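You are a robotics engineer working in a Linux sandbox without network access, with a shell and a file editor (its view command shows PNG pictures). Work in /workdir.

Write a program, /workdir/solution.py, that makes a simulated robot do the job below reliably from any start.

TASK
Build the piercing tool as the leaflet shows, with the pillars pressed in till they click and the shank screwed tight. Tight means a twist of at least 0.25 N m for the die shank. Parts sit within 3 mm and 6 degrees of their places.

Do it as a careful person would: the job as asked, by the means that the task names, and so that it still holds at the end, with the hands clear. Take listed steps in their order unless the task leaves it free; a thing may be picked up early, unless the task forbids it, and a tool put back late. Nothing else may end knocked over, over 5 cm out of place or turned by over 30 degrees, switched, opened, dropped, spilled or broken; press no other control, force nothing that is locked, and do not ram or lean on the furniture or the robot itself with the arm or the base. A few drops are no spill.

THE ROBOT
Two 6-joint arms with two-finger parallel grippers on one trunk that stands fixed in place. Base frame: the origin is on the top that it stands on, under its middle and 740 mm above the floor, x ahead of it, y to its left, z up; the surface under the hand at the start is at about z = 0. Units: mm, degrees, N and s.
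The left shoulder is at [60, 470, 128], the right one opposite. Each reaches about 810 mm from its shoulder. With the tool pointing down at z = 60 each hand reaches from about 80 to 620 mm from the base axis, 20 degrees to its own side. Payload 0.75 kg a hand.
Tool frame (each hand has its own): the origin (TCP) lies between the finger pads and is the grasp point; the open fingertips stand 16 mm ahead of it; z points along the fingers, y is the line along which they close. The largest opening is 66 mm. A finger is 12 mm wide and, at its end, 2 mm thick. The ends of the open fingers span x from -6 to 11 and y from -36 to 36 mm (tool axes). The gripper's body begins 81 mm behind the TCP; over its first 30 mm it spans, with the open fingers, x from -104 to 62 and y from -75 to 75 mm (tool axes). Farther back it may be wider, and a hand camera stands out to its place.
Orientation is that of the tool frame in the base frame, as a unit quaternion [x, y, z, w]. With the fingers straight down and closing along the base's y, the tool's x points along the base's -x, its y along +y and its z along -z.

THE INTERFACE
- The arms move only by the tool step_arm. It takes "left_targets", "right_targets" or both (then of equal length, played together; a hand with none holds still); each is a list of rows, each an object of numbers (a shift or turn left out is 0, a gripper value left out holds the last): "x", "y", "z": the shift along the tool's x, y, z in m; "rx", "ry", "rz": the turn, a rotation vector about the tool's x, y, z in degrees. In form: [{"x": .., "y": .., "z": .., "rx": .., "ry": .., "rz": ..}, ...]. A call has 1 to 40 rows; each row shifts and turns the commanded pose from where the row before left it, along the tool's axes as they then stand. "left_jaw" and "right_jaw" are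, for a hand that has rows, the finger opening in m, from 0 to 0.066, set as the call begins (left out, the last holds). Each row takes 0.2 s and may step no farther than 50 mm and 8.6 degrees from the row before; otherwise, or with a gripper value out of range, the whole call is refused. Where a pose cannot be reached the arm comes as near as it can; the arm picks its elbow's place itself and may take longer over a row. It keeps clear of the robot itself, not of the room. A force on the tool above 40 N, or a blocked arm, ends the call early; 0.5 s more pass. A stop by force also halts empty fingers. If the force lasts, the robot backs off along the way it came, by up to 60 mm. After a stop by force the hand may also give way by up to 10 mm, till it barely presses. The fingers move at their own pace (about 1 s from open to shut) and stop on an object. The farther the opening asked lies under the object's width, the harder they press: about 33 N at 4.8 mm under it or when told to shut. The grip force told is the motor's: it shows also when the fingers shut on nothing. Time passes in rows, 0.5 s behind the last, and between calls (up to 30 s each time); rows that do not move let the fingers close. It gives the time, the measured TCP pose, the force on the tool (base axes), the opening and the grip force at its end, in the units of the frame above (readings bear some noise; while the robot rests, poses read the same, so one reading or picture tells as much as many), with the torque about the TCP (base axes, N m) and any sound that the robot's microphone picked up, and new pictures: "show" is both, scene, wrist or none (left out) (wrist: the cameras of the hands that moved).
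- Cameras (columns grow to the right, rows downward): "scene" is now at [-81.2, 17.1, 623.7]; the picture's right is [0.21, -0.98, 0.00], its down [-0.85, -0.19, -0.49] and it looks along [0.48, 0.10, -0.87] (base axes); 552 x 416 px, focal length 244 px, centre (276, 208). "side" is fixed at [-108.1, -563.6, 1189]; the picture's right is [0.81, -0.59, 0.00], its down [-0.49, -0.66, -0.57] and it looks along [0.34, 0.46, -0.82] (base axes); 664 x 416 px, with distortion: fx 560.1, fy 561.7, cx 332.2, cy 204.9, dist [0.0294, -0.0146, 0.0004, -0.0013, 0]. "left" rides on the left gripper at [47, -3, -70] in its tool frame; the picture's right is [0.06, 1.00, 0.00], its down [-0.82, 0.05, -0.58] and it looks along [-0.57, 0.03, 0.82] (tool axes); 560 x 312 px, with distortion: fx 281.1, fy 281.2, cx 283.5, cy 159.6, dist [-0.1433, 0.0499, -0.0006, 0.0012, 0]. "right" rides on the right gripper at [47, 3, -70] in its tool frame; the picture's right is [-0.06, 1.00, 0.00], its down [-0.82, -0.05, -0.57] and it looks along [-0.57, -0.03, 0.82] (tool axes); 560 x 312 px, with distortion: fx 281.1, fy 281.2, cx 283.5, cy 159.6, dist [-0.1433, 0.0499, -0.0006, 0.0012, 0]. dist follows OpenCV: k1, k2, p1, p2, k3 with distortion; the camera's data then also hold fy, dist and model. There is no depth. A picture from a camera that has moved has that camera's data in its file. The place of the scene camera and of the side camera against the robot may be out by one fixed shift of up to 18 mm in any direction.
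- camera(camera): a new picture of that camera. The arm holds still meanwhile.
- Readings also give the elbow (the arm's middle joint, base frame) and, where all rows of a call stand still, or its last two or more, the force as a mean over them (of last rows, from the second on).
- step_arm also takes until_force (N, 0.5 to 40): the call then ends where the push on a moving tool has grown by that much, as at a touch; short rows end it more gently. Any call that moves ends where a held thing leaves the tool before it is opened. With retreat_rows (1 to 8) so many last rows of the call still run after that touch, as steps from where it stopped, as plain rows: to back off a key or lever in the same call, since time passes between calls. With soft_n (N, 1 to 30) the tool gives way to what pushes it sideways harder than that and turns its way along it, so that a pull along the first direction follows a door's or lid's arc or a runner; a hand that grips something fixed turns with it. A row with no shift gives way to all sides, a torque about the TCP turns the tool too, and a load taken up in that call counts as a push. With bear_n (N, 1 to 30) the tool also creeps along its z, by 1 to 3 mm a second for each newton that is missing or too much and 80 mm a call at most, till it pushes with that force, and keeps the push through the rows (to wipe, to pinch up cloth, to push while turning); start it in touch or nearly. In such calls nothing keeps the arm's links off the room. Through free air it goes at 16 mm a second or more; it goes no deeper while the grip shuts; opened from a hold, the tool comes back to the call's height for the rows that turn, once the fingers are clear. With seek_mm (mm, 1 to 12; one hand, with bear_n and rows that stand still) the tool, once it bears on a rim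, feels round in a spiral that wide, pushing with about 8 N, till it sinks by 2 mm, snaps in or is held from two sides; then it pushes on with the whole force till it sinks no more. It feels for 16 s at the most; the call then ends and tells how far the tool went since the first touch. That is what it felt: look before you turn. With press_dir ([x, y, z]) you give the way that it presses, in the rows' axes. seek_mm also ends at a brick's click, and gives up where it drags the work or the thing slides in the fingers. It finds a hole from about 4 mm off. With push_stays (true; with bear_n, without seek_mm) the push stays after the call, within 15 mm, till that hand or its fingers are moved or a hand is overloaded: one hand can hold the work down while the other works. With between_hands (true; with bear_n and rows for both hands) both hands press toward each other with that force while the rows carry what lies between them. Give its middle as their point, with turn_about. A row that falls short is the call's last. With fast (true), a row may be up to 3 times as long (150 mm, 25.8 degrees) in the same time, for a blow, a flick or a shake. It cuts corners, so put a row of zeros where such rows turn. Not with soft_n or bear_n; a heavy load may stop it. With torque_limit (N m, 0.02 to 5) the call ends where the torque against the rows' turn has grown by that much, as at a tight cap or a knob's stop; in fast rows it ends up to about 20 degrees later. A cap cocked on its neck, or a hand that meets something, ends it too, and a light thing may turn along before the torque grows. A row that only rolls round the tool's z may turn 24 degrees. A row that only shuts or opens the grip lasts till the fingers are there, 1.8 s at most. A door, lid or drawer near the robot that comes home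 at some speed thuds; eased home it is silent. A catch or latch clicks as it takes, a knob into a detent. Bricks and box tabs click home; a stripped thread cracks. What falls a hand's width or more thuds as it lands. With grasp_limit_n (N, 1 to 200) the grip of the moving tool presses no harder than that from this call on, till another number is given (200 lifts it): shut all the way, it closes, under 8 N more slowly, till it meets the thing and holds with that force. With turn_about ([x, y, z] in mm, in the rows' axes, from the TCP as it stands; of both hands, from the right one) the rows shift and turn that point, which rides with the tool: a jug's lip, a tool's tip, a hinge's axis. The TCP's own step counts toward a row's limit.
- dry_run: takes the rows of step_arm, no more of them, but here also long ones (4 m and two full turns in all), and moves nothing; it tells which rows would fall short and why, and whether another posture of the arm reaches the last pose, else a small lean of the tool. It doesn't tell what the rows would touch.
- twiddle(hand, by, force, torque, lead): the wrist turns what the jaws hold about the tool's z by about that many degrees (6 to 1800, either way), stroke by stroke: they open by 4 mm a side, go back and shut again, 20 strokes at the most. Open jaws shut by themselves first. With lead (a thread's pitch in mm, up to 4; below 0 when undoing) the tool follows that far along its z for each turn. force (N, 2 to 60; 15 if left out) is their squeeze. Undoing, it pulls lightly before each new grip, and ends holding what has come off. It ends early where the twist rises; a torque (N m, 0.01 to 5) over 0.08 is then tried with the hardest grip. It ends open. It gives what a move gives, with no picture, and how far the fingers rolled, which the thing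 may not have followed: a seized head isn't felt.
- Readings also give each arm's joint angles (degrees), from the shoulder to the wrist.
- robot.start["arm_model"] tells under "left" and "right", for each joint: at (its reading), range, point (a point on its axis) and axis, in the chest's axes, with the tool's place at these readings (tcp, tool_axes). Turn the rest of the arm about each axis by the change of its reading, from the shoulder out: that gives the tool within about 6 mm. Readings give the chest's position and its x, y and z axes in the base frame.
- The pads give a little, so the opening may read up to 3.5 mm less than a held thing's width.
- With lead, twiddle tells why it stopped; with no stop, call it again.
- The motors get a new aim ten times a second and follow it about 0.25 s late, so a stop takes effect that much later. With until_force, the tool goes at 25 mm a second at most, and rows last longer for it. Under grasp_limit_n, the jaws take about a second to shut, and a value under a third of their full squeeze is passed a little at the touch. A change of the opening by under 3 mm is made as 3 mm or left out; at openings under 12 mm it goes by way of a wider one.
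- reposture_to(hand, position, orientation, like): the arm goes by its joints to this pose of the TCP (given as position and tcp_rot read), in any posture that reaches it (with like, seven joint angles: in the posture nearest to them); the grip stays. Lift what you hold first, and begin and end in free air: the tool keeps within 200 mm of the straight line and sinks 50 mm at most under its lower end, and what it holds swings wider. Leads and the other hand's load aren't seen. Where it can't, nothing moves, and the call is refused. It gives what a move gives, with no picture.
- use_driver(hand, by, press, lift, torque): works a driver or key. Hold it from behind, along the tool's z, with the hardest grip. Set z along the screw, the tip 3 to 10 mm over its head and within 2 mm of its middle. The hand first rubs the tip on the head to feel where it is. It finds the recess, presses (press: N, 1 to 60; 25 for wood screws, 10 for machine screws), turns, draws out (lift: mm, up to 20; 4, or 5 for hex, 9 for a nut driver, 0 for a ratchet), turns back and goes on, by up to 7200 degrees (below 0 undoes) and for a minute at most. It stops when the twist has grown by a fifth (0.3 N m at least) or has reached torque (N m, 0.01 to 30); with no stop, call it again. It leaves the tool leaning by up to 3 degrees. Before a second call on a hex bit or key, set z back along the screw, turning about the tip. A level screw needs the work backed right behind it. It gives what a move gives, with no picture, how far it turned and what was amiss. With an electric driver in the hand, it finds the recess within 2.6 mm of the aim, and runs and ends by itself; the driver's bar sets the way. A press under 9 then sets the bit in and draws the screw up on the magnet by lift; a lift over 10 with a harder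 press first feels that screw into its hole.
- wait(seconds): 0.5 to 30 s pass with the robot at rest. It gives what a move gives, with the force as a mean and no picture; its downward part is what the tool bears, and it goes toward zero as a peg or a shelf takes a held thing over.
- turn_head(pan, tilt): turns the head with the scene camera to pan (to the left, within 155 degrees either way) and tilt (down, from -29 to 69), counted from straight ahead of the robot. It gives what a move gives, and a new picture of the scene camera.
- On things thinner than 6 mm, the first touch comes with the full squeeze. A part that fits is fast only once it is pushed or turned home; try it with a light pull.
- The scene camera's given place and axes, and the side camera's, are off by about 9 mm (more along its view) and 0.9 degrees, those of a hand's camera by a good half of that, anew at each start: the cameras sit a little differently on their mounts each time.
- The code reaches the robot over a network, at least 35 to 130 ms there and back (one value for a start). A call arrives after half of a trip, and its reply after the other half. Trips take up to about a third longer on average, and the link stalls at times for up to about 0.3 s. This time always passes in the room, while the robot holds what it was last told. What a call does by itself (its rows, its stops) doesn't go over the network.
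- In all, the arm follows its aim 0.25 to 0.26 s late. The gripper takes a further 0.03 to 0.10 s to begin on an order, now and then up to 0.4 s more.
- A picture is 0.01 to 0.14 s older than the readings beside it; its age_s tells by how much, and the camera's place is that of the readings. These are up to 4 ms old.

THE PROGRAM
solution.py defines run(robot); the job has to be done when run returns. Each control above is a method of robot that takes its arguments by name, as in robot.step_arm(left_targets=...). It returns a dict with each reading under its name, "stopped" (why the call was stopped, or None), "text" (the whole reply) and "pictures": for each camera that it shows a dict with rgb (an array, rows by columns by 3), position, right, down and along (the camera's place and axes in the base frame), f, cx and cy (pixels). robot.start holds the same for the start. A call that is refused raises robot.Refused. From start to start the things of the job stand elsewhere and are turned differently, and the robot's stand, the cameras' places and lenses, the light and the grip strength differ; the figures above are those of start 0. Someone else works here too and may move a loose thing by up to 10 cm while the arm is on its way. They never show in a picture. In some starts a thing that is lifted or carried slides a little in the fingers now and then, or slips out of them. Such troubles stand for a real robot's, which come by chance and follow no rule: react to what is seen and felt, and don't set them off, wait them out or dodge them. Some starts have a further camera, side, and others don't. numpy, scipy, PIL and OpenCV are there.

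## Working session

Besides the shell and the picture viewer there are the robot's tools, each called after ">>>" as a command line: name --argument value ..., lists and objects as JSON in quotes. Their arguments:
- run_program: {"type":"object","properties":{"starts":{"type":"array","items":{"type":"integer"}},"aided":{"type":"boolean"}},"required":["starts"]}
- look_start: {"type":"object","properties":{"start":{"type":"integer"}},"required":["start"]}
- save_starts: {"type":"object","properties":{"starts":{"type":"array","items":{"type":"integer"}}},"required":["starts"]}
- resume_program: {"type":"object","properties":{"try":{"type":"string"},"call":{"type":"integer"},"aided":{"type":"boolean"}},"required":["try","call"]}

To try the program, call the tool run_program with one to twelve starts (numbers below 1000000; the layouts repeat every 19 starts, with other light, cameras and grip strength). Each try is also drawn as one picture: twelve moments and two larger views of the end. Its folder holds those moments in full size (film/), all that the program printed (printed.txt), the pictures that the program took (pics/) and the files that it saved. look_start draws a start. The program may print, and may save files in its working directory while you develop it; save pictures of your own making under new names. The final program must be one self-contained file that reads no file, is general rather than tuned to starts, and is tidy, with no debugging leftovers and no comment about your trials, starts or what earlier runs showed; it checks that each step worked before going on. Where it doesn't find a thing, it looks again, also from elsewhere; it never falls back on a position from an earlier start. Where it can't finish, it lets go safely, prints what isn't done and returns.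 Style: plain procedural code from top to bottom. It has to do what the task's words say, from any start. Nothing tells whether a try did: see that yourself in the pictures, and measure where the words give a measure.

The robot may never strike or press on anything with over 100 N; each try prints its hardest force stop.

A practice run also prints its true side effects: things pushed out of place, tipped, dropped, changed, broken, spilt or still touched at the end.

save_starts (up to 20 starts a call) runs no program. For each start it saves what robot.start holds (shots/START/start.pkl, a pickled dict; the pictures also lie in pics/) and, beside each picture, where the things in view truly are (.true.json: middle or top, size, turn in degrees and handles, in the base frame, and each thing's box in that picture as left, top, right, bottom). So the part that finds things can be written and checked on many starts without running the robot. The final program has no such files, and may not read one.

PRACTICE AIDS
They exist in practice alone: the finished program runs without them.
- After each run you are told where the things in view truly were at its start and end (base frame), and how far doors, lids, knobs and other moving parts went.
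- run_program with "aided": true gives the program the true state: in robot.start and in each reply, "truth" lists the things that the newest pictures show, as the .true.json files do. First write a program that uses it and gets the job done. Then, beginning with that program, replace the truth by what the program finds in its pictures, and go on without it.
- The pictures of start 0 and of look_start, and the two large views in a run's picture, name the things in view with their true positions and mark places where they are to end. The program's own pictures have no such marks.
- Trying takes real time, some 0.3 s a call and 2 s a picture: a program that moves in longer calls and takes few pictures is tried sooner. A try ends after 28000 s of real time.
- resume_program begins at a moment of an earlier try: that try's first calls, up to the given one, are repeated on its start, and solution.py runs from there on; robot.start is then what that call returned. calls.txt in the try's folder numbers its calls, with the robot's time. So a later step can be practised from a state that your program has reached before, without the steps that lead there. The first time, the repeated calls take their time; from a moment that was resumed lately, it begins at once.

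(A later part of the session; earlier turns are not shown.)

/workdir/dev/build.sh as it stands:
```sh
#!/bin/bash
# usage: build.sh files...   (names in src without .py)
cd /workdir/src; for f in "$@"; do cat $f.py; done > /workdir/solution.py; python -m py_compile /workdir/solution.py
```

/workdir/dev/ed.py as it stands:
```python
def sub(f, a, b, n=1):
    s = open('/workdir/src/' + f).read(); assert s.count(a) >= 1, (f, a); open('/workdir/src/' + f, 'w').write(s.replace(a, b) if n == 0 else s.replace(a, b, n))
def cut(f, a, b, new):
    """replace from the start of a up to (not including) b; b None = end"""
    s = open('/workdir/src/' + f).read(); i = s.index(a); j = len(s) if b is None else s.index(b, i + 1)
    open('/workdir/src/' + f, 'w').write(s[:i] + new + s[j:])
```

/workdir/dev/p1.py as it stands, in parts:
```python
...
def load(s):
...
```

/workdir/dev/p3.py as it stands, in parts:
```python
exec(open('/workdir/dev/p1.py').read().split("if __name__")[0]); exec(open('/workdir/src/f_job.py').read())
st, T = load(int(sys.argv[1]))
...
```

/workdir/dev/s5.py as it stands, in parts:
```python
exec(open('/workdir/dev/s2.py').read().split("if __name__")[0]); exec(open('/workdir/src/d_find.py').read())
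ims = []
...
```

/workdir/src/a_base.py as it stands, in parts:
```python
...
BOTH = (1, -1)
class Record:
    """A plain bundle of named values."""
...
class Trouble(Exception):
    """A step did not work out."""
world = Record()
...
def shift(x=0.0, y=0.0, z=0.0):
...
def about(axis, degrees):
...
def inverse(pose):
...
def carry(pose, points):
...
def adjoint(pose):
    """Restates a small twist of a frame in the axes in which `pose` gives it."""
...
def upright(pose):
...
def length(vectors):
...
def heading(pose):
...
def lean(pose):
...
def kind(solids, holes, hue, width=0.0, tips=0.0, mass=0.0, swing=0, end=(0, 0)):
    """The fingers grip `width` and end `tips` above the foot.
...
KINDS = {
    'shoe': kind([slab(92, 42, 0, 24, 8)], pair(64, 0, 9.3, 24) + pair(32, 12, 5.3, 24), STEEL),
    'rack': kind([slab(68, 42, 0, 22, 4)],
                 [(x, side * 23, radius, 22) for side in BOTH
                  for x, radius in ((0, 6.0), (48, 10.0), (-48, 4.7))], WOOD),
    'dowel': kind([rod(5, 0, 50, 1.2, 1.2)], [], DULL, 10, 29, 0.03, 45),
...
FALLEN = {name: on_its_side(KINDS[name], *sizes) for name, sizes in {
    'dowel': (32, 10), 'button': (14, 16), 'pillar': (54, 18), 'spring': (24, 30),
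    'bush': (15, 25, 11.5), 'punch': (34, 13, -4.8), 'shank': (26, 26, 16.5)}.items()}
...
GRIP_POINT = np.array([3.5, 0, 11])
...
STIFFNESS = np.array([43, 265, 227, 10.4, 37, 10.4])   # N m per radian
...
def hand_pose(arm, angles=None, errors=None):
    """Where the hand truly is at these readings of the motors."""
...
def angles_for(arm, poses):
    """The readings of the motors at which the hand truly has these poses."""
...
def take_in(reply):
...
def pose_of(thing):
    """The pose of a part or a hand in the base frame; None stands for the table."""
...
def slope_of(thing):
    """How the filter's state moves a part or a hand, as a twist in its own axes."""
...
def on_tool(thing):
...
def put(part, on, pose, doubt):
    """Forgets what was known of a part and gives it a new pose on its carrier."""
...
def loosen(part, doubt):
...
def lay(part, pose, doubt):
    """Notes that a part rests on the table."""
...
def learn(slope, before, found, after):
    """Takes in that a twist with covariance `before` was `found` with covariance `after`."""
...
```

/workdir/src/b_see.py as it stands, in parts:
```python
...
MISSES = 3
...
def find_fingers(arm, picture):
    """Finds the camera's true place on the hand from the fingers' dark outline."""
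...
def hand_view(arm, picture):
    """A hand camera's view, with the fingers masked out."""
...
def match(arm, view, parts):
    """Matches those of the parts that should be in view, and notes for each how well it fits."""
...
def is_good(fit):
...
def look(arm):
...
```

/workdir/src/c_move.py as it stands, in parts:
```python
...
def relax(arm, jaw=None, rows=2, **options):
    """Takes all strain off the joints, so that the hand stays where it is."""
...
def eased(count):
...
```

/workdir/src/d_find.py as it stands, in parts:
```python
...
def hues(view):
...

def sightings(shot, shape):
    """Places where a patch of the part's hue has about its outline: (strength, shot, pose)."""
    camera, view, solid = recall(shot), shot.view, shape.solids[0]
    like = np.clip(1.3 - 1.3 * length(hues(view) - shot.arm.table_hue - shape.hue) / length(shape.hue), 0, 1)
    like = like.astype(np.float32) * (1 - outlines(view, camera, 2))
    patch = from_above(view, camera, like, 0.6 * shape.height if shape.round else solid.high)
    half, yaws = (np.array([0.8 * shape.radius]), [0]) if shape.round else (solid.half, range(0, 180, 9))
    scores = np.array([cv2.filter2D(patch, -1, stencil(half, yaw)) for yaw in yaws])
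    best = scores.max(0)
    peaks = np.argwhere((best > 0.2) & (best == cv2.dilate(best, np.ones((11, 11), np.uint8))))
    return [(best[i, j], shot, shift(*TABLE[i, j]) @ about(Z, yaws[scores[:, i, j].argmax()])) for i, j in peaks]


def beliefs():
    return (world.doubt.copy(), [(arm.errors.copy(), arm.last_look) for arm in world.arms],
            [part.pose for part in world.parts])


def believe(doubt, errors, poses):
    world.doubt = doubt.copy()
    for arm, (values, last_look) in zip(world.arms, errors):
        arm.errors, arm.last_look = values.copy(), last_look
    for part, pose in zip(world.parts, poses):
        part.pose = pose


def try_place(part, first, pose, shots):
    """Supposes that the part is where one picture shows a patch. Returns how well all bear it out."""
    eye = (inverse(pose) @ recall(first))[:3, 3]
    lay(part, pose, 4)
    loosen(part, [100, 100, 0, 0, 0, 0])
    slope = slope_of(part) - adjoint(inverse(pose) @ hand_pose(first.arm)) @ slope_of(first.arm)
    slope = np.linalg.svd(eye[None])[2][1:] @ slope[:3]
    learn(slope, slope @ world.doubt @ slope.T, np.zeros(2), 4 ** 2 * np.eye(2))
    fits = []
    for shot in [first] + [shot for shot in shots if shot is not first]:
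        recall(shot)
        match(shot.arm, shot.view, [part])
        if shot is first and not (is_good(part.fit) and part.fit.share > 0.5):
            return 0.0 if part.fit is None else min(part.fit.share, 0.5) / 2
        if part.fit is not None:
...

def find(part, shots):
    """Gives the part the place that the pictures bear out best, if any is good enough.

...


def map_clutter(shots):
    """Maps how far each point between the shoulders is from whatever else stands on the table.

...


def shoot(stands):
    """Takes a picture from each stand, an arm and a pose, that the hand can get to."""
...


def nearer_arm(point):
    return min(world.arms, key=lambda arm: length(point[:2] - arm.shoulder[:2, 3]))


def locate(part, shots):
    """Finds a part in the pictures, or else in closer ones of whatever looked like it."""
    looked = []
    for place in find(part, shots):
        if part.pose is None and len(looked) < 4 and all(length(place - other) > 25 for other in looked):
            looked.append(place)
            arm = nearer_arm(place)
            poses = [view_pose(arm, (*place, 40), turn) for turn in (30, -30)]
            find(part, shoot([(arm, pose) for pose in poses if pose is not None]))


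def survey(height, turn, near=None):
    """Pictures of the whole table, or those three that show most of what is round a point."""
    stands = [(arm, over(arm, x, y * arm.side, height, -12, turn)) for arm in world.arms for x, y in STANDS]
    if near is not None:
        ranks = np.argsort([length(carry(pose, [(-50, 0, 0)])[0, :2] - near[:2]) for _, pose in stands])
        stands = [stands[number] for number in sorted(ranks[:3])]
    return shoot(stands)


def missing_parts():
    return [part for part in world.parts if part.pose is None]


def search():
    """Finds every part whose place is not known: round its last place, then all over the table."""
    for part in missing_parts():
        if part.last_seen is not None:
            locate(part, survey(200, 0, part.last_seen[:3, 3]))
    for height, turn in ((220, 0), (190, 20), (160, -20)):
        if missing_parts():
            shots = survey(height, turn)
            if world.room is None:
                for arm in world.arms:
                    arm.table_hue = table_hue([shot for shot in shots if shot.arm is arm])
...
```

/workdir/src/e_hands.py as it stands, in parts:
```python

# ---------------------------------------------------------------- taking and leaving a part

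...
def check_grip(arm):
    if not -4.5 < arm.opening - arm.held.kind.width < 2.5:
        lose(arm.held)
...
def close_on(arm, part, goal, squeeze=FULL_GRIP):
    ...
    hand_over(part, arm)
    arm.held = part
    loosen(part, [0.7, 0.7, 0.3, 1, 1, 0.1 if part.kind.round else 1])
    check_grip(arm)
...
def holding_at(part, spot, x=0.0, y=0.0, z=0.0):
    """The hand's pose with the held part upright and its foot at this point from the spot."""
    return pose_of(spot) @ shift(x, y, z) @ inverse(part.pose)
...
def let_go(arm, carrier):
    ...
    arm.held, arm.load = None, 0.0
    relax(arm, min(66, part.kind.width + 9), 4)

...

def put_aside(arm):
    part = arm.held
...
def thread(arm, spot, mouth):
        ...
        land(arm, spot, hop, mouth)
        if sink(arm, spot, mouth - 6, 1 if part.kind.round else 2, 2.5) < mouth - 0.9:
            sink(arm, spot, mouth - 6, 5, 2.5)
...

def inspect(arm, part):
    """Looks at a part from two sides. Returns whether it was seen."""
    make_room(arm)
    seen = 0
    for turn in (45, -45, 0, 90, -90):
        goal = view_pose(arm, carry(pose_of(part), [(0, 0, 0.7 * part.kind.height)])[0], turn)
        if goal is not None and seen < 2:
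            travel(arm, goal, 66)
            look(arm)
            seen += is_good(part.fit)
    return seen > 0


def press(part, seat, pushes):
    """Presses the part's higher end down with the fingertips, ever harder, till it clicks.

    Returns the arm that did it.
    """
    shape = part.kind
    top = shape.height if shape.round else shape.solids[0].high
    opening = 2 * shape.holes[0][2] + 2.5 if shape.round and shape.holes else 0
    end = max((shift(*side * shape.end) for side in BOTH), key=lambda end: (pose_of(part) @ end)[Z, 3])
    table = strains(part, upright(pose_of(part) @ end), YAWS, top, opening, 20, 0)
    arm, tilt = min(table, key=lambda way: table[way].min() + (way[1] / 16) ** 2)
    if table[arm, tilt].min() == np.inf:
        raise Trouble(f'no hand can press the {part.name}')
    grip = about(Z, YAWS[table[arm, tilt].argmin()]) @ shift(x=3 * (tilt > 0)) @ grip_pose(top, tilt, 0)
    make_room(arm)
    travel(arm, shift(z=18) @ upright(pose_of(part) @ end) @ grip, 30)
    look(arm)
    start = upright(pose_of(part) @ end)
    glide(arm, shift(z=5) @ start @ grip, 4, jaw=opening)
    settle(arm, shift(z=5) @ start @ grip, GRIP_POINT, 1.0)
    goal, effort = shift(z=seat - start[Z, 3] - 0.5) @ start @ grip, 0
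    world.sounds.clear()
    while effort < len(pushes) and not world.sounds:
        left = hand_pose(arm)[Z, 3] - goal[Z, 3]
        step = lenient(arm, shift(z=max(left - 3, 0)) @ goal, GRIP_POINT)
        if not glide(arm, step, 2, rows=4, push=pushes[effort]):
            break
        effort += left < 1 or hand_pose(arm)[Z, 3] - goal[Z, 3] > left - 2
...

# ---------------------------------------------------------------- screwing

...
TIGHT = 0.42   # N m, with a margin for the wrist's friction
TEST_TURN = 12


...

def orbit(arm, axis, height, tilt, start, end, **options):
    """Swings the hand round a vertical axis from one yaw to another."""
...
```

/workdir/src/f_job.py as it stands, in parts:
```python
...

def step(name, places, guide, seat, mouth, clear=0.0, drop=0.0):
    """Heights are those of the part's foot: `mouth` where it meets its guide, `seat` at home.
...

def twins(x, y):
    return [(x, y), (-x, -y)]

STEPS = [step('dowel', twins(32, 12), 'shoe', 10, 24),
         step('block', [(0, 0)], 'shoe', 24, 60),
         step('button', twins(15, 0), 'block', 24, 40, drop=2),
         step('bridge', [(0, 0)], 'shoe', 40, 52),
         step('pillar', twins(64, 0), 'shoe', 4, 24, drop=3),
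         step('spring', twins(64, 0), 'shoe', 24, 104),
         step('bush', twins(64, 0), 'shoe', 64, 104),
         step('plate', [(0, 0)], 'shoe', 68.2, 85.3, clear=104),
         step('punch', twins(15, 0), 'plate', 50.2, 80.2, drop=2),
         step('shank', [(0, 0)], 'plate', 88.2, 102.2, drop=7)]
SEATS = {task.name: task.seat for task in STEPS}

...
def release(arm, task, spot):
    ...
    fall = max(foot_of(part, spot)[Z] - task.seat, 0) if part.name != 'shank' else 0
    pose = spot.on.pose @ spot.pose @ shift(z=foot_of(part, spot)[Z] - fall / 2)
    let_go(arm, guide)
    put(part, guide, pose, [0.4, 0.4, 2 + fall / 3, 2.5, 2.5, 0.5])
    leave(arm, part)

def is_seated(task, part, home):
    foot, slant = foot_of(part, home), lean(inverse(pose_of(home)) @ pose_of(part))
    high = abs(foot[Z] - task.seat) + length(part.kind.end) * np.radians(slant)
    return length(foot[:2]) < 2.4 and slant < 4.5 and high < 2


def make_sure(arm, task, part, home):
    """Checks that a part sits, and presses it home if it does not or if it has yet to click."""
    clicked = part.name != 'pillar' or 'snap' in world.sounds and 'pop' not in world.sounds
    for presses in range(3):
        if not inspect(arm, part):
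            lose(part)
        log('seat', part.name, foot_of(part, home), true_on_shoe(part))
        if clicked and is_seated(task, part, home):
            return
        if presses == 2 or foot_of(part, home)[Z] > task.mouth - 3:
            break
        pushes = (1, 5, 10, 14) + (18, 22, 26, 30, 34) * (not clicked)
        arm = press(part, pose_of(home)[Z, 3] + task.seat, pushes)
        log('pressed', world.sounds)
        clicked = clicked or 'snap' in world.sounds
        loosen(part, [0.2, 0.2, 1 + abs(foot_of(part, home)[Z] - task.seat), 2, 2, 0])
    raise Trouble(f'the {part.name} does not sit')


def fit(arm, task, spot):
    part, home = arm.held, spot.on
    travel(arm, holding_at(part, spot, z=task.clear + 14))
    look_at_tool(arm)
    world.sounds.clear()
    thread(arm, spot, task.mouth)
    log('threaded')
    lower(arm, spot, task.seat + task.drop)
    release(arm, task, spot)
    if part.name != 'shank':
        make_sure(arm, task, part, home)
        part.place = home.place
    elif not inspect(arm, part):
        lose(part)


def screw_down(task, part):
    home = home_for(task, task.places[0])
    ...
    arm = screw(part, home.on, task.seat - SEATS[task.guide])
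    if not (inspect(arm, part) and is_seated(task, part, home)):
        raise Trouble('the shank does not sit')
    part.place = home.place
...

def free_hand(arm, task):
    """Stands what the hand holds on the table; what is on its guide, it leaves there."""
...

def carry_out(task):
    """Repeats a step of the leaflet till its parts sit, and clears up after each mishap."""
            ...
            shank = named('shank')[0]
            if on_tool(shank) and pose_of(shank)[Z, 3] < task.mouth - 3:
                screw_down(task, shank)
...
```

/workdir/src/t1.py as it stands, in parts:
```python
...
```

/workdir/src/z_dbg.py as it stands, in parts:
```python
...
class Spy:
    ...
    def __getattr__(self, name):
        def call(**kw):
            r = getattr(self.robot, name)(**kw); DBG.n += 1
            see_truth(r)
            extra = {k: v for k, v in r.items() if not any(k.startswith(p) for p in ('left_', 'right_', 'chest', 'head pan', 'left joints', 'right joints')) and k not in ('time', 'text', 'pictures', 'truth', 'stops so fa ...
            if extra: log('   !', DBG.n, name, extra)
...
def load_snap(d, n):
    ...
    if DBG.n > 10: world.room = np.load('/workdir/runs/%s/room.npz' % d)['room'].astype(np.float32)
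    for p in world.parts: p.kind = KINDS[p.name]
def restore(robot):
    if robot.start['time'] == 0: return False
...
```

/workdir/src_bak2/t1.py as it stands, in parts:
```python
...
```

```bash
cd /workdir; cat > /tmp/e2.py <<'EOF'
exec(open('/workdir/dev/ed.py').read())
# ---------- d_find
cut('d_find.py', 'def sightings', 'def map_clutter', '''def sightings(shot, shape):
    """Places where a patch of the part's hue has about its outline."""
    camera, view = recall(shot), shot.view
    like = np.clip(1.3 - 1.3 * length(hues(view) - shot.arm.table_hue - shape.hue) / length(shape.hue), 0, 1)
    like = like.astype(np.float32) * (1 - outlines(view, camera, 2))
    patch = from_above(view, camera, like, shape.middle[Z])
    yaws = [0] if shape.round else range(0, 180, 9)
    scores = np.array([cv2.filter2D(patch, -1, stencil(shape.patch, yaw)) for yaw in yaws])
    best = scores.max(0)
    peaks = np.argwhere((best > 0.2) & (best == cv2.dilate(best, np.ones((11, 11), np.uint8))))
    return [Record(strength=best[i, j], shot=shot, shape=shape, place=TABLE[i, j],
                   yaw=yaws[scores[:, i, j].argmax()], score=0.0) for i, j in peaks]


def beliefs():
    return (world.doubt.copy(), [(arm.errors.copy(), arm.last_look) for arm in world.arms],
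            [(part.kind, part.pose) for part in world.parts])


def believe(doubt, arms, parts):
    world.doubt = doubt.copy()
    for arm, (errors, last_look) in zip(world.arms, arms):
        arm.errors, arm.last_look = errors.copy(), last_look
    for part, (shape, pose) in zip(world.parts, parts):
        part.kind, part.pose = shape, pose


def try_place(part, sighting, turn, shots):
    """Supposes that the part is where one picture shows a patch. Returns how well all bear it out."""
    part.kind, first = sighting.shape, sighting.shot
    pose = shift(*sighting.place) @ about(Z, sighting.yaw + turn) @ shift(x=-part.kind.middle[X])
    eye = (inverse(pose) @ recall(first))[:3, 3]
    lay(part, pose, 4)
    loosen(part, [100, 100, 0, 0, 0, 0])
    slope = slope_of(part) - adjoint(inverse(pose) @ hand_pose(first.arm)) @ slope_of(first.arm)
    slope = np.linalg.svd(eye[None])[2][1:] @ slope[:3]
    learn(slope, slope @ world.doubt @ slope.T, np.zeros(2), 4 ** 2 * np.eye(2))
    fits = []
    for shot in [first] + [shot for shot in shots if shot is not first]:
        recall(shot)
        match(shot.arm, shot.view, [part])
        if shot is first and not (is_good(part.fit) and part.fit.share > 0.5):
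            return 0.0 if part.fit is None else min(part.fit.share, 0.5) / 2
        if part.fit is not None:
            fits.append((part.fit.share, part.fit.count, is_good(part.fit)))
    shares, counts, good = np.array(fits).T
    score = shares @ counts / (counts.sum() + 15)
    if part.last_seen is not None and from_clutter(pose_of(part)[:3, 3]) < CELL:
        score -= 0.15
    return score if good.sum() > 1 else min(score, 0.5)


def postures(part):
    """A part rests upright at first; one that has gone missing may lie on its side."""
    fallen = part.name in FALLEN and part.last_seen is not None
    return [KINDS[part.name]] + ([FALLEN[part.name]] if fallen else [])


def turns_to_try(part, sighting):
    """Which ways round a part may rest on a patch; of the upright ones only the rack's ends differ."""
    if sighting.shape.lying:
        return range(0, 360, 180 if sighting.shape.patch[X] > 2 * sighting.shape.patch[Y] else 30)
    if part.last_seen is not None:
        return [180 * (about(Z, sighting.yaw)[:3, X] @ part.last_seen[:3, X] < 0)]
    return [0, 180] if part is world.rack else [0]


def candidates(part, shots):
    """The sightings that may be the part, the likeliest first, each with what would follow from it."""
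    seen = [one for shape in postures(part) for shot in shots for one in sightings(shot, shape)]
    before, tried = beliefs(), []
    for one in sorted(seen, key=lambda one: -one.strength):
        again = sum(other.shape is one.shape and length(one.place - other.place) < 15 for other in tried)
        elsewhere = any(other.score > 0.65 and length(one.place - other.place) > 25 for other in tried)
        if len(tried) < 120 and again < 3 and not elsewhere:
            tried.append(one)
            for turn in turns_to_try(part, one):
                score = try_place(part, one, turn, shots)
                if score > one.score:
                    one.score, one.beliefs = score, beliefs()
                believe(*before)
    take_in(world.reply)
    return sorted(tried, key=lambda one: -one.score)


def find(part, shots):
    """Gives the part the place that the pictures bear out best, if any is good enough."""
    for best in candidates(part, shots)[:1]:
        if best.score > 0.55:
            believe(*best.beliefs)


''')
cut('d_find.py', 'def shoot', 'def nearer_arm', '''def visit(arm, pose):
    """Takes a picture from a pose. Returns None if the hand cannot get there."""
    make_room(arm)
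    if pose is None or not can_stand(arm, pose):
        return None
    try:
        travel(arm, pose, 66)
    except Trouble:
        return None
    return Record(arm=arm, view=look(arm), angles=arm.angles)


''')
cut('d_find.py', 'def locate', 'def missing_parts', '''def locate(part, shots):
    """Finds a part in closer pictures of whatever looks like it in these."""
    looked = []
    for one in candidates(part, shots):
        if part.pose is None and len(looked) < 4 and all(length(one.place - other) > 25 for other in looked):
            looked.append(one.place)
            arm, closer = nearer_arm(one.place), [one.shot]
            for turn in (35, -35, 0, 70, -70):
                if len(closer) < 4:
                    shot = visit(arm, view_pose(arm, one.place + [0, 0, 15 + one.shape.middle[Z]], turn))
                    closer += [shot] if shot else []
            find(part, closer)


def survey(height, turn, near=None):
    """Pictures of the whole table, or those three that show most of what is round a point."""
    stands = [(arm, over(arm, x, y * arm.side, height, -12, turn)) for arm in world.arms for x, y in STANDS]
    if near is not None:
        ranks = np.argsort([length(carry(pose, [(-50, 0, 0)])[0, :2] - near[:2]) for _, pose in stands])
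        stands = [stands[number] for number in sorted(ranks[:3])]
    return [shot for shot in (visit(*stand) for stand in stands) if shot]


''')
cut('d_find.py', '            for part in missing_parts():\n                find(part, shots)', '    if missing_parts():\n        raise', '''                for part in missing_parts():
                    find(part, shots)
                map_clutter(shots)
            for part in missing_parts():
                locate(part, shots)
                if part.pose is not None:
                    map_clutter(shots)
''')
# ---------- e_hands
sub('e_hands.py', "arm.opening - arm.held.kind.width < 2.5", "arm.opening - arm.width < 2.5")
sub('e_hands.py', "    arm.held = part\n", "    arm.held, arm.width = part, part.kind.width\n")
sub('e_hands.py', "relax(arm, min(66, part.kind.width + 9), 4)", "relax(arm, min(66, arm.width + 9), 4)")
sub('e_hands.py', '''    """The hand's pose with the held part upright and its foot at this point from the spot."""''', '''    """The hand's pose with the held part level and its foot at this point from the spot."""''')
cut('e_hands.py', 'def put_aside', '# ------', '''def best_place(arm, part, grip):
    """The least strain of standing the part on the table from a grip, and the place for it."""
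    places = np.vstack([place @ about(Z, yaws_of(part.kind)) for place in free_places(part)])
    costs = strain(arm, places @ grip, part.kind.width + 9, 15, 25, obstacles(part))
    return costs.min(), Record(on=None, pose=places[costs.argmin()])


def put_aside(arm):
    cost, spot = best_place(arm, arm.held, inverse(arm.held.pose))
    if cost == np.inf:
        raise Trouble(f'there is no room for the {arm.held.name}')
    set_down(arm, spot)


# Tilts and yaws of the grips on a lying part in which the fingers point toward its foot.
SLANTS = [(44, 180), (50, 180), (-30, 0), (-36, 0)]


def stand_up(part):
    """Takes a lying part aslant and stands it on its foot, or first lays it where that is easier."""
    shape = part.kind
    standing = Record(kind=KINDS[part.name], name=part.name)
    places = np.vstack([place @ about(Z, (0, 180)) for place in free_places(part)])
    poses, things = np.vstack([[pose_of(part)], places]), obstacles(part)
    ways = []
    for arm in world.arms:
        for tilt, yaw in SLANTS:
            grip = grip_pose(shape.tips, tilt, yaw)
            costs = strain(arm, poses @ grip, min(66, shape.width + 14), 15, shape.height + 12, things)
            ways.append((costs + best_place(arm, standing, inverse(shape.frame) @ grip)[0], arm, grip))
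    later = np.min([costs[1:] for costs, _, _ in ways], 0)
    taking = ways_to_take(part, poses[0], 15)
    moves = [best_move(part, taking, ways_to_take(part, place, 15), 0.3) for place in places]
    relay = np.argmin([move.cost for move in moves] + later)
    costs, arm, grip = min(ways, key=lambda way: way[0][0])
    log('==== stand', part.name, arm.name, costs[0], moves[relay].cost, later[relay])
    if costs[0] < later[relay] + 0.3 * moves[relay].cost + 2 * DETOUR:
        pick(arm, part, grip)
        lift(arm, 15)
        part.kind = standing.kind
        put(part, arm, part.pose @ shape.frame, [0.5, 0.5, 0.8, 1.5, 1.5, 0.1])
        put_aside(arm)
    elif moves[relay].cost + later[relay] < np.inf:
        move = moves[relay]
        pick(move.arm, part, move.grip)
        lift(move.arm, 15)
        set_down(move.arm, Record(on=None, pose=places[relay]))
    else:
        raise Trouble(f'no hand can take the {part.name} where it lies')


''')
sub('e_hands.py', "1 if part.kind.round else 2, 2.5) < mouth - 0.9", "3 if part.kind.round else 2, 2.5) < mouth - 0.9")
cut('e_hands.py', 'def inspect', '# ---------------------------------------------------------------- screwing', '''def inspect(arm, part):
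    """Looks at a part from two sides. Returns whether it was seen."""
    seen = 0
    for turn in (45, -45, 0, 90, -90):
        if seen < 2 and visit(arm, view_pose(arm, carry(pose_of(part), [(0, 0, 0.7 * part.kind.height)])[0], turn)):
            seen += is_good(part.fit)
    return seen > 0


def press(part, seat, most):
    """Presses the part's higher end down with the fingertips, ever harder, till it clicks or sits.

    A long part goes down only a little below its other end. Returns the arm that did it.
    """
    shape = part.kind
    top = shape.height if shape.round else shape.solids[0].high
    opening = 2 * shape.holes[0][2] + 2.5 if shape.round and shape.holes else 0
    other, end = sorted((shift(*side * shape.end) for side in BOTH), key=lambda end: (pose_of(part) @ end)[Z, 3])
    floor = seat if shape.round else max(seat, (pose_of(part) @ other)[Z, 3] - 5)
    table = strains(part, upright(pose_of(part) @ end), YAWS, top, opening, 20, 0)
    arm, tilt = min(table, key=lambda way: table[way].min() + (way[1] / 16) ** 2)
    if table[arm, tilt].min() == np.inf:
        raise Trouble(f'no hand can press the {part.name}')
    grip = about(Z, YAWS[table[arm, tilt].argmin()]) @ shift(x=3 * (tilt > 0)) @ grip_pose(top, tilt, 0)
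    make_room(arm)
    travel(arm, shift(z=18) @ upright(pose_of(part) @ end) @ grip, 30)
    look(arm)
    start = upright(pose_of(part) @ end) @ grip
    glide(arm, shift(z=5) @ start, 4, jaw=opening)
    settle(arm, shift(z=5) @ start, GRIP_POINT, 1.0)
    goal, push = shift(z=floor + grip[Z, 3] - start[Z, 3] - 0.5) @ start, 1
    world.sounds.clear()
    for _ in range(25):
        left = hand_pose(arm)[Z, 3] - goal[Z, 3]
        if push > most or world.sounds or left < 0.5 and floor > seat + 1:
            break
        if not glide(arm, lenient(arm, shift(z=max(left - 3, 0)) @ goal, GRIP_POINT), 2, rows=4, push=push):
            break
        gained = left - (hand_pose(arm)[Z, 3] - goal[Z, 3])
        if left < 1 or gained < (2 if push + 4 <= most else 0.15):
            push += 4
    relax(arm)
    sunk = start[Z, 3] - max(hand_pose(arm)[Z, 3], goal[Z, 3] + 0.5)
    part.pose = part.pose @ shift(z=sunk if shape.round else sunk / 2)[...] if False else part.pose @ shift(z=-sunk * (1 if shape.round else 0.5))
    loosen(part, [0.2, 0.2, 1.2 if shape.round else 1 + abs(sunk) / 2, 2, 2, 0])
    glide(arm, shift(z=max(start[Z, 3] - goal[Z, 3], 0) + 18) @ goal, 5)
    return arm


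''')
sub('e_hands.py', "    part.pose = part.pose @ shift(z=sunk if shape.round else sunk / 2)[...] if False else part.pose @ shift(z=-sunk * (1 if shape.round else 0.5))", "    part.pose = part.pose @ shift(z=-sunk if shape.round else -sunk / 2)")
sub('e_hands.py', "TEST_TURN = 12\n", "CREEP = 1.1    # the last of the thread, which is turned slowly\n")
cut('e_hands.py', 'def orbit', None, '''def orbit(arm, axis, tilt, start, end, slow=False, **options):
    """Swings the hand round a vertical axis from one yaw to another. Returns the yaw reached."""
    way = abs(end - start)
    yaws = np.linspace(start, end, int(way) + 3)[1:] if slow else start + (end - start) * eased(int(way / 6) + 3)
    path = angles_for(arm, axis @ grip_pose(0, tilt, yaws))
    return end if drive(arm, path, **options) else yaws[length(path - arm.angles).argmin()]


def tighten(arm, axis, tilt, yaw, end):
    """Turns on slowly with a firm grip, and by small steps where the twist rises. Returns the yaw reached."""
    relax(arm, 0, 5, grasp_limit_n=FULL_GRIP)
    wary = 0
    while yaw > end and arm.torque[Z] < TIGHT:
        wary = 3 if arm.torque[Z] > 0.17 else wary - 1
        step = np.degrees((TIGHT - max(arm.torque[Z], 0)) / STIFFNESS[5]) if wary > 0 else min(30, yaw - end)
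        goal = yaw - max(step, 0.5)
        yaw = orbit(arm, axis, tilt, yaw, goal, True, push=1, **({} if wary > 0 else {'torque_limit': 0.12}))
        wary = 5 if yaw > goal else wary
        log('   tighten %.1f' % yaw, arm.angles[5].round(2), arm.torque, truth_of('shank'))
        check_grip(arm)
    return yaw


def screw(part, plate, seat):
    """Runs the shank down with a light grip, and turns the last of the thread with a firm one."""
    tips = part.kind.tips
    arm, tilt, start, end = plan_strokes(part, pose_of(plate) @ shift(z=seat))
    grip = pose_of(plate) @ grip_pose(foot_of(part, plate)[Z] + tips, tilt, start)
    pick(arm, part, inverse(pose_of(part)) @ grip, LIGHT_GRIP)
    for _ in range(int(3600 / (start - end))):
        height, yaw, tight = foot_of(part, plate)[Z], start, False
        free = min(start - end, (height - seat - CREEP) * 360 / PITCH)
        axis = pose_of(plate) @ shift(z=max(height - 0.5, seat) + tips + 0.5)
        if free > 20:
            yaw = orbit(arm, axis, tilt, start, start - free, push=1, torque_limit=0.2)
        if yaw > end + 10:
            yaw = tighten(arm, axis, tilt, yaw, end)
            tight = arm.torque[Z] >= TIGHT
        let_go(arm, plate)
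        put(part, plate, shift(z=max(height - PITCH * (start - yaw) / 360, seat)), [0.4, 0.4, 1.0, 1, 1, 0.1])
        look_at(arm, part)
        log('stroke', tilt, start - yaw, 'h %.1f %.1f' % (height, foot_of(part, plate)[Z]), truth_of('shank'), truth_of('plate'))
        if tight:
            leave(arm, part)
            return arm
        axis = pose_of(plate) @ shift(z=foot_of(part, plate)[Z] + tips + 0.5)
        orbit(arm, shift(z=0.5) @ axis, tilt, yaw, start)
        look_at(arm, part)
        close_on(arm, part, axis @ grip_pose(0, tilt, start), LIGHT_GRIP)
    let_go(arm, plate)
    raise Trouble('the shank does not get tight')
''')
# ---------- f_job
cut('f_job.py', 'def step(', 'def twins', '''def step(name, places, guide, seat, mouth, clear=0.0, drop=0.0, most=18, binds=False):
    """Heights are those of the part's foot: `mouth` where it meets its guide, `seat` at home.

    `clear` is the height of anything taller that it has to pass. Where the fingers cannot
    follow all the way, they let go `drop` above the seat. It may be pressed with `most` N.
    A part that `binds` is only set on its guide by hand, and then pressed home.
    """
    return Record(name=name, places=places, guide=guide, seat=seat, mouth=mouth,
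                  clear=max(clear, mouth), drop=drop, most=most, binds=binds)


''')
cut('f_job.py', 'STEPS = [', 'SEATS', '''STEPS = [step('dowel', twins(32, 12), 'shoe', 10, 24),
         step('block', [(0, 0)], 'shoe', 24, 60, most=26),
         step('button', twins(15, 0), 'block', 24, 40, drop=2),
         step('bridge', [(0, 0)], 'shoe', 40, 52, most=26),
         step('pillar', twins(64, 0), 'shoe', 4, 24, drop=3, most=34),
         step('spring', twins(64, 0), 'shoe', 24, 104),
         step('bush', twins(64, 0), 'shoe', 64, 104),
         step('plate', [(0, 0)], 'shoe', 69, 87, clear=104, most=30, binds=True),
         step('punch', twins(15, 0), 'plate', 51, 81, drop=2),
         step('shank', [(0, 0)], 'plate', 89, 103, drop=6.5)]
''')
sub('f_job.py', '''    pose = spot.on.pose @ spot.pose @ shift(z=foot_of(part, spot)[Z] - fall / 2)''', '''    pose = spot.on.pose @ spot.pose @ shift(z=max(foot_of(part, spot)[Z] - fall / 2, task.seat))''')
sub('f_job.py', "[0.4, 0.4, 2 + fall / 3, 2.5, 2.5, 0.5]", "[0.4, 0.4, 1.2 + fall / 3, 2.5, 2.5, 0.5]")
cut('f_job.py', 'def is_seated', 'def screw_down', '''def is_seated(task, part, home):
    foot, slant = foot_of(part, home), lean(inverse(pose_of(home)) @ pose_of(part))
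    high = foot[Z] - task.seat + length(part.kind.end) * np.radians(slant)
    return length(foot[:2]) < 2.4 and slant < 4.5 and high < 1.8


def check_on_guide(arm, task, part, home):
    """Finds out how far a part has gone down its guide, and returns its height."""
    if not inspect(arm, part):
        loosen(part, [0.5, 0.5, (task.mouth - task.seat) / 2, 3, 3, 0])
        if not inspect(arm, part):
            lose(part)
    part.pose = part.pose @ shift(z=max(task.seat - 1 - foot_of(part, home)[Z], 0))
    log('seat', part.name, foot_of(part, home), true_on_shoe(part))
    return foot_of(part, home)[Z]


def make_sure(arm, task, part, home):
    """Checks that a part sits, and presses it home if it does not or if it has yet to click."""
    clicked = part.name != 'pillar' or 'snap' in world.sounds and 'pop' not in world.sounds
    lowest, idle = np.inf, 0
    while True:
        height = check_on_guide(arm, task, part, home)
        if clicked and is_seated(task, part, home):
            return
        idle += height > lowest - 0.5
        lowest = min(lowest, height)
        if idle == 2 or height > task.mouth + (2 if task.binds else -3):
            raise Trouble(f'the {part.name} does not sit')
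        arm = press(part, pose_of(home)[Z, 3] + task.seat, task.most)
        log('pressed', world.sounds)
        clicked = clicked or 'snap' in world.sounds


def fit(arm, task, spot):
    part, home = arm.held, spot.on
    travel(arm, holding_at(part, spot, z=task.clear + 14))
    look_at_tool(arm)
    world.sounds.clear()
    if task.binds:
        land(arm, spot, (0, 0), task.mouth)
        sink(arm, spot, task.seat, 2, 3)
    else:
        thread(arm, spot, task.mouth)
        log('threaded')
        lower(arm, spot, task.seat + task.drop)
    release(arm, task, spot)
    if part.name == 'shank':
        check_on_guide(arm, task, part, home)
    else:
        make_sure(arm, task, part, home)
        part.place = home.place


''')
sub('f_job.py', '''    if not (inspect(arm, part) and is_seated(task, part, home)):
''', '''    check_on_guide(arm, task, part, home)
    if not is_seated(task, part, home):
''')
cut('f_job.py', 'def free_hand', 'def carry_out', '''def succeeds(action, *arguments):
    try:
        action(*arguments)
    except world.failures as trouble:
        log('FAILED', action.__name__, trouble)
        return False
    return True


def free_hand(arm, task):
    """Stands what the hand holds on the table; what is on its guide, it leaves there."""
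    part = arm.held
    if part is not None:
        foot = (inverse(pose_of(world.shoe)) @ pose_of(part))[:3, 3]
        over_tool = (abs(foot[:2]) < world.shoe.kind.solids[0].half).all()
        if not (over_tool and foot[Z] < task.mouth - 4):
            succeeds(lift, arm, max(10, over_tool * (task.clear + 12 - foot[Z])))
            for _ in range(2):
                if arm.held is not None:
                    succeeds(put_aside, arm)
        if arm.held is not None:
            let_go(arm, world.shoe if over_tool else None)
            loosen(part, [1, 1, 4, 3, 3, 1])
            part.misses = MISSES
    if hand_pose(arm)[Z, 3] < 150:
        relax(arm, min(66, arm.opening + 8), 4)
        succeeds(back_off, arm, 40)


''')
sub('f_job.py', '''            if on_tool(shank) and pose_of''', '''            fallen = [part for part in named(task.name) if part.kind.lying]
            if fallen:
                stand_up(fallen[0])
            elif on_tool(shank) and pose_of''')
sub('z_dbg.py', '''def find(part, shots):
    tried = _find(part, shots); log('FIND', part.name, len(shots), len(tried), None if part.pose is None else part.pose[:2, 3].round(0)); return tried''', '''_candidates = candidates
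def candidates(part, shots):
    c = _candidates(part, shots)
    if part.last_seen is not None: log('CAND', part.name, len(shots), len(c), [('L' if o.shape.lying else 'U', o.place[:2].tolist(), round(float(o.score), 2)) for o in c[:5]], truth_of(part.name))
    return c
def find(part, shots):
    _find(part, shots); log('FIND', part.name, len(shots), None if part.pose is None else (part.kind.lying, part.pose[:2, 3].round(0), heading(part.pose).round()))''')
sub('z_dbg.py', "            r = getattr(self.robot, name)(**kw); DBG.n += 1\n", "            r = getattr(self.robot, name)(**kw); DBG.n += 1\n            if r['time'] > 2900: log('TIME CAP'); raise RuntimeError('time cap')\n")
sub('z_dbg.py', "    for p in world.parts: p.kind = KINDS[p.name]\n", "    for p in world.parts: p.kind = (FALLEN if getattr(p.kind, 'lying', False) else KINDS)[p.name]\n    for a in world.arms: a.width = getattr(a, 'width', 0)\n")
EOF
python /tmp/e2.py; dev/build.sh a_base b_see c_move d_plan d_find e_hands f_job z_dbg t1; sed -n '/^def search/,$p' src/d_find.py; cat dev/s2.py | head -30
```

```text
def search():
    """Finds every part whose place is not known: round its last place, then all over the table."""
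    for part in missing_parts():
        if part.last_seen is not None:
            locate(part, survey(200, 0, part.last_seen[:3, 3]))
    for height, turn in ((220, 0), (190, 20), (160, -20)):
        if missing_parts():
            shots = survey(height, turn)
            if world.room is None:
                for arm in world.arms:
                    arm.table_hue = table_hue([shot for shot in shots if shot.arm is arm])
                for part in missing_parts():
                    find(part, shots)
                map_clutter(shots)
            for part in missing_parts():
                locate(part, shots)
                if part.pose is not None:
                    map_clutter(shots)
    if missing_parts():
        raise Trouble(f'the {missing_parts()[0].name} is nowhere to be seen')
import sys, json, glob, pickle, time
exec(''.join(open('/workdir/src/%s.py' % f).read() for f in 'a_base b_see c_move d_plan z_dbg'.split()))
def load_survey(d):
    st = pickle.load(open(d + '/start.pkl', 'rb')); out, scene, T = pickle.load(open(d + '/survey.pkl', 'rb'))
    set_up(Record(start=st, Refused=KeyError))
    for arm in world.arms: arm.camera = find_fingers(arm, st['pictures'][arm.name])
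    return st, out
if __name__ == '__main__':
    S = {}
    for d in sorted(glob.glob('/workdir/runs/021_*')):
        st, out = load_survey(d); from_truth(st['truth'], 0, 1)
        for rep in range(2):
          for name, q, w, pic, _ in out:
            arm = world.arms[name == 'right']; arm.angles, arm.opening = q, w
            view = hand_view(arm, pic); _study(arm, view)
            if not rep: continue
            L = np.log(view.image); F = np.dstack([L[..., 0] - L[..., 1], L[..., 2] - L[..., 1], L.mean(2)])
            into = inverse(hand_pose(arm) @ arm.camera)
            cells = grid(np.arange(100, 480, 7), np.arange(-250, 500, 7), [0]); p = carry(into, cells); u = project(view, p); ok = in_sight(view, u) & (p[:, Z] > 0)
            if ok.sum() < 200: continue
            tab = sample(F, u[ok][None])[0]; med = np.median(tab, 0)
            S.setdefault('table', []).append(tab[::20] - med); S.setdefault('med', []).append(np.r_[int(d.split('start')[1]), name == 'right', med][None])
            for part in placed_parts():
                if part.fit is None: continue
                m = np.zeros_like(view.free); T = into @ pose_of(part)
                for so in part.kind.solids: cv2.fillConvexPoly(m, cv2.convexHull(project(view, carry(T, surface_of(Record(solids=[so])))).round().astype(np.int32)), 1)
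                m = cv2.erode(m, np.ones((3, 3), np.uint8)) & view.free
                x = F[m > 0]
                if len(x): S.setdefault(part.name, []).append(x[np.random.randint(len(x), size=40)] - med); S.setdefault('share_' + part.name, []).append([[part.fit.share, part.fit.count]])
    S = {k: np.vstack(v) for k, v in S.items()}; pickle.dump(S, open('/tmp/col.pkl', 'wb'))Traceback (most recent call last):
  File "/tmp/e2.py", line 422, in <module>
    sub('z_dbg.py', '''def find(part, shots):
    ~~~^^^^^^^^^^^^^^^^^^^^^^^^^^^^^^^^^^^^^^
        tried = _find(part, shots); log('FIND', part.name, len(shots), len(tried), None if part.pose is None else part.pose[:2, 3].round(0)); return tried''', '''_candidates = candidates
        ^^^^^^^^^^^^^^^^^^^^^^^^^^^^^^^^^^^^^^^^^^^^^^^^^^^^^^^^^^^^^^^^^^^^^^^^^^^^^^^^^^^^^^^^^^^^^^^^^^^^^^^^^^^^^^^^^^^^^^^^^^^^^^^^^^^^^^^^^^^^^^^^^^^^^^^^^^^^^^^^^^^^^^^^^^^^^^^^^^
    ...<4 lines>...
    def find(part, shots):
    ^^^^^^^^^^^^^^^^^^^^^^
        _find(part, shots); log('FIND', part.name, len(shots), None if part.pose is None else (part.kind.lying, part.pose[:2, 3].round(0), heading(part.pose).round()))''')
        ^^^^^^^^^^^^^^^^^^^^^^^^^^^^^^^^^^^^^^^^^^^^^^^^^^^^^^^^^^^^^^^^^^^^^^^^^^^^^^^^^^^^^^^^^^^^^^^^^^^^^^^^^^^^^^^^^^^^^^^^^^^^^^^^^^^^^^^^^^^^^^^^^^^^^^^^^^^^^^^^^^^
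  File "<string>", line 2, in sub
AssertionError: ('z_dbg.py', "def find(part, shots):\n    tried = _find(part, shots); log('FIND', part.name, len(shots), len(tried), None if part.pose is None else part.pose[:2, 3].round(0)); return tried")
```

```bash
cd /workdir; cat > /tmp/e3.py <<'EOF'
exec(open('/workdir/dev/ed.py').read())
sub('t1.py', '''def find(part, shots):
    tried = _find(part, shots); log('FIND', part.name, len(shots), len(tried), None if part.pose is None else part.pose[:2, 3].round(0)); return tried''', '''_candidates = candidates
def candidates(part, shots):
    c = _candidates(part, shots)
    if part.last_seen is not None: log('CAND', part.name, len(shots), len(c), [('L' if o.shape.lying else 'U', o.place[:2].tolist(), round(float(o.score), 2)) for o in c[:5]], truth_of(part.name))
    return c
def find(part, shots):
    _find(part, shots); log('FIND', part.name, len(shots), None if part.pose is None else (part.kind.lying, part.pose[:2, 3].round(0), heading(part.pose).round()))''')
sub('z_dbg.py', "            r = getattr(self.robot, name)(**kw); DBG.n += 1\n", "            r = getattr(self.robot, name)(**kw); DBG.n += 1\n            if r['time'] > 2900: log('TIME CAP'); raise RuntimeError('time cap')\n")
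sub('z_dbg.py', "    for p in world.parts: p.kind = KINDS[p.name]\n", "    for p in world.parts: p.kind = (FALLEN if getattr(p.kind, 'lying', False) else KINDS)[p.name]\n    for a in world.arms: a.width = getattr(a, 'width', 0)\n")
EOF
python /tmp/e3.py; dev/build.sh a_base b_see c_move d_plan d_find e_hands f_job z_dbg t1
cat > dev/s6.py <<'EOF'
"""offline detection on the 021 surveys with the current source"""
import sys, json, glob, pickle, time
exec(''.join(open('/workdir/src/%s.py' % f).read() for f in 'a_base b_see c_move d_plan d_find e_hands f_job z_dbg'.split()))
for d in sys.argv[1:]:
    D = '/workdir/runs/021_start' + d
    st = pickle.load(open(D + '/start.pkl', 'rb')); out, scene, T = pickle.load(open(D + '/survey.pkl', 'rb'))
    set_up(Record(start=st, Refused=KeyError))
    for arm in world.arms: arm.camera = find_fingers(arm, st['pictures'][arm.name])
    TP = truth_poses(st['truth']); t0 = time.time(); shots = []
    for name, q, w, pic, _ in out:
        arm = world.arms[name == 'right']; arm.angles, arm.opening = q, w
        shots.append(Record(arm=arm, angles=q, view=hand_view(arm, pic)))
    for arm in world.arms: arm.table_hue = table_hue([s for s in shots if s.arm is arm])
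    def err(part): return min(length(T[:2, 3] - part.pose[:2, 3]) for n, T in TP if n == part.name)
    line_ = []
    for part in missing_parts():
        find(part, shots)
        line_.append('%s %s' % (part.name[:4], 'MISS' if part.pose is None else ('%.0f' % err(part) if err(part) < 22 else 'WRONG')))
    print(d, '%.0fs' % (time.time() - t0), ' '.join(line_), [[int(can_stand(arm, over(arm, x, y * arm.side, h, -12, t))) for x, y in STANDS] for arm in world.arms[:1] for h, t in ((220, 0), (160, -20))], flush=True)
EOF
(python dev/s6.py 95 96 97 98 99 100 > /tmp/a.txt 2>&1 &  python dev/s6.py 101 102 103 104 105 106 > /tmp/b.txt 2>&1; wait); cat /tmp/a.txt /tmp/b.txt
```

```text
95 40s shoe 6 rack 6 plat 6 bloc 7 brid 7 shan 8 spri 7 spri 7 bush 5 bush 6 butt 5 butt 7 punc 5 punc 5 [[1, 1, 1, 1, 1, 1, 1, 1], [1, 1, 1, 1, 1, 1, 1, 1]]
96 37s shoe 5 rack 5 plat 3 bloc 3 brid 3 shan 4 spri 3 spri 4 bush 5 bush 5 butt 4 butt 4 punc 5 punc 4 [[1, 1, 1, 1, 1, 1, 1, 1], [1, 1, 1, 1, 1, 1, 1, 1]]
97 37s shoe 5 rack 4 plat 6 bloc 10 brid 7 shan 7 spri 8 spri 4 bush 7 bush 4 butt 7 butt 7 punc 4 punc 5 [[1, 1, 1, 1, 1, 1, 1, 1], [1, 1, 1, 1, 1, 1, 1, 1]]
98 31s shoe 2 rack 2 plat 2 bloc 6 brid 2 shan 3 spri 3 spri 4 bush 3 bush 2 butt 2 butt 3 punc 2 punc 3 [[1, 1, 1, 1, 1, 1, 1, 1], [1, 1, 1, 1, 1, 1, 1, 1]]
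99 44s shoe 2 rack 1 plat 1 bloc 2 brid 4 shan 4 spri 3 spri 3 bush 2 bush 3 butt 2 butt 1 punc 1 punc 4 [[1, 1, 1, 1, 1, 1, 1, 1], [1, 1, 1, 1, 1, 1, 1, 1]]
100 42s shoe 7 rack 7 plat 6 bloc 7 brid 10 shan 9 spri 7 spri 8 bush 7 bush 9 butt 9 butt 8 punc 8 punc 6 [[1, 1, 1, 1, 1, 1, 1, 1], [1, 1, 1, 1, 1, 1, 1, 1]]
101 37s shoe 5 rack 3 plat 3 bloc 2 brid 3 shan 2 spri 2 spri 2 bush 3 bush 3 butt 3 butt 3 punc 2 punc 3 [[1, 1, 1, 1, 1, 1, 1, 1], [1, 1, 1, 1, 1, 1, 1, 1]]
102 35s shoe 1 rack 1 plat 2 bloc 2 brid 2 shan 2 spri 1 spri 2 bush 1 bush 1 butt 1 butt 1 punc 1 punc 0 [[1, 1, 1, 1, 1, 1, 1, 1], [1, 1, 1, 1, 1, 1, 1, 1]]
103 38s shoe 3 rack 3 plat 5 bloc 2 brid 3 shan 2 spri 1 spri 2 bush 2 bush 5 butt 3 butt 4 punc 4 punc 2 [[1, 1, 1, 1, 1, 1, 1, 1], [1, 1, 1, 1, 1, 1, 1, 1]]
104 31s shoe 6 rack 8 plat 4 bloc 6 brid 6 shan 5 spri 8 spri 7 bush 9 bush 6 butt 7 butt 6 punc 3 punc 8 [[1, 1, 1, 1, 1, 1, 1, 1], [1, 1, 1, 1, 1, 1, 1, 1]]
105 42s shoe 9 rack 6 plat 6 bloc 3 brid 9 shan 6 spri 10 spri 11 bush 3 bush MISS butt 4 butt 8 punc 8 punc 9 [[1, 1, 1, 1, 1, 1, 1, 1], [1, 1, 1, 1, 1, 1, 1, 1]]
106 37s shoe 2 rack 1 plat 3 bloc 1 brid 2 shan 2 spri 3 spri 3 bush 2 bush 2 butt 3 butt 2 punc 2 punc 1 [[1, 1, 1, 1, 1, 1, 1, 1], [1, 1, 1, 1, 1, 1, 1, 1]]
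```

```bash
cd /workdir; ls runs | tail -3; wc -l src/*.py; cat src/t1.py; cat dev/resume.txt
```

```text
023_start117
023_start118
sol020.py
  385 src/a_base.py
  327 src/b_see.py
  203 src/c_move.py
  237 src/d_find.py
  203 src/d_plan.py
  389 src/e_hands.py
  245 src/f_job.py
   17 src/t1.py
   20 src/t2.py
   15 src/t3.py
    2 src/t4.py
  107 src/z_dbg.py
 2150 total
_run, _set_up, _get_ready, _find, _forget = run, set_up, get_ready, find, forget
_candidates = candidates
def candidates(part, shots):
    c = _candidates(part, shots)
    if part.last_seen is not None: log('CAND', part.name, len(shots), len(c), [('L' if o.shape.lying else 'U', o.place[:2].tolist(), round(float(o.score), 2)) for o in c[:5]], truth_of(part.name))
    return c
def find(part, shots):
    _find(part, shots); log('FIND', part.name, len(shots), None if part.pose is None else (part.kind.lying, part.pose[:2, 3].round(0), heading(part.pose).round()))
def forget(part):
    log('FORGET', part.name, pose_of(part)[:3, 3].round(0), truth_of(part.name)); _forget(part)
def set_up(robot):
    if not restore(robot): _set_up(robot)
def get_ready():
    if world.robot.start['time'] == 0: _get_ready()
def run(robot):
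    try: _run(Spy(robot)); log('END', world.reply['time'])
    finally: dump()cat: dev/resume.txt: No such file or directory
```

```bash
cd /workdir; cat > src/t5.py <<'EOF'

def drop_test(name):
    task = [t for t in STEPS if t.name == name][0]
    part = min(named(name), key=lambda p: min(w[0] for w in ways_to_take(p, pose_of(p), way_out(task, p)).values()))
    taking = ways_to_take(part, pose_of(part), way_out(task, part))
    arm, tilt = min(taking, key=lambda w: taking[w][0] + w[1] / 10)
    log('==== drop', name)
    pick(arm, part, grip_pose(part.kind.tips, tilt, taking[arm, tilt][1])); lift(arm, way_out(task, part))
    rng = np.random.default_rng(int(abs(world.shoe.pose[0, 3]) * 10) + len(name))
    places = free_places(part)
    for _ in range(200):
        slant = 25 if name in ('dowel', 'pillar', 'punch') else 62
        goal = places[rng.integers(min(4, len(places)))] @ shift(z=45) @ about(Z, rng.uniform(0, 360)) @ about(Y, slant) @ about(Z, rng.uniform(0, 360)) @ inverse(part.pose)
        if can_stand(arm, goal) and abs(angles_for(arm, goal)[3]) < 70: break
    travel(arm, goal); relax(arm, 66, 6); forget(part); back_off(arm, 60)
    for attempt in range(4):
        try:
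            snapshot(name); take_stock()
            fallen = [p for p in named(name) if p.kind.lying]
            if not fallen: break
            stand_up(fallen[0])
        except world.failures as trouble:
            log('TROUBLE', trouble)
            for a in world.arms: free_hand(a, task)
            if 'nowhere' in str(trouble): break
    log('RESULT', name, [None if p.pose is None else pose_of(p)[:3, 3].round() for p in named(name)], truth_of(name))
    for p in missing_parts(): put(p, None, shift(900, 900), np.ones(6))
def _run(robot):
    set_up(robot); get_ready(); search()
    for name in ('dowel', 'button', 'pillar', 'spring', 'bush', 'punch', 'shank'):
        try: drop_test(name)
        except world.failures as trouble:
            log('TROUBLE outer', trouble)
            for a in world.arms: free_hand(a, STEPS[0])
EOF
dev/build.sh a_base b_see c_move d_plan d_find e_hands f_job z_dbg t1 t5
```

```text
(no output)
```

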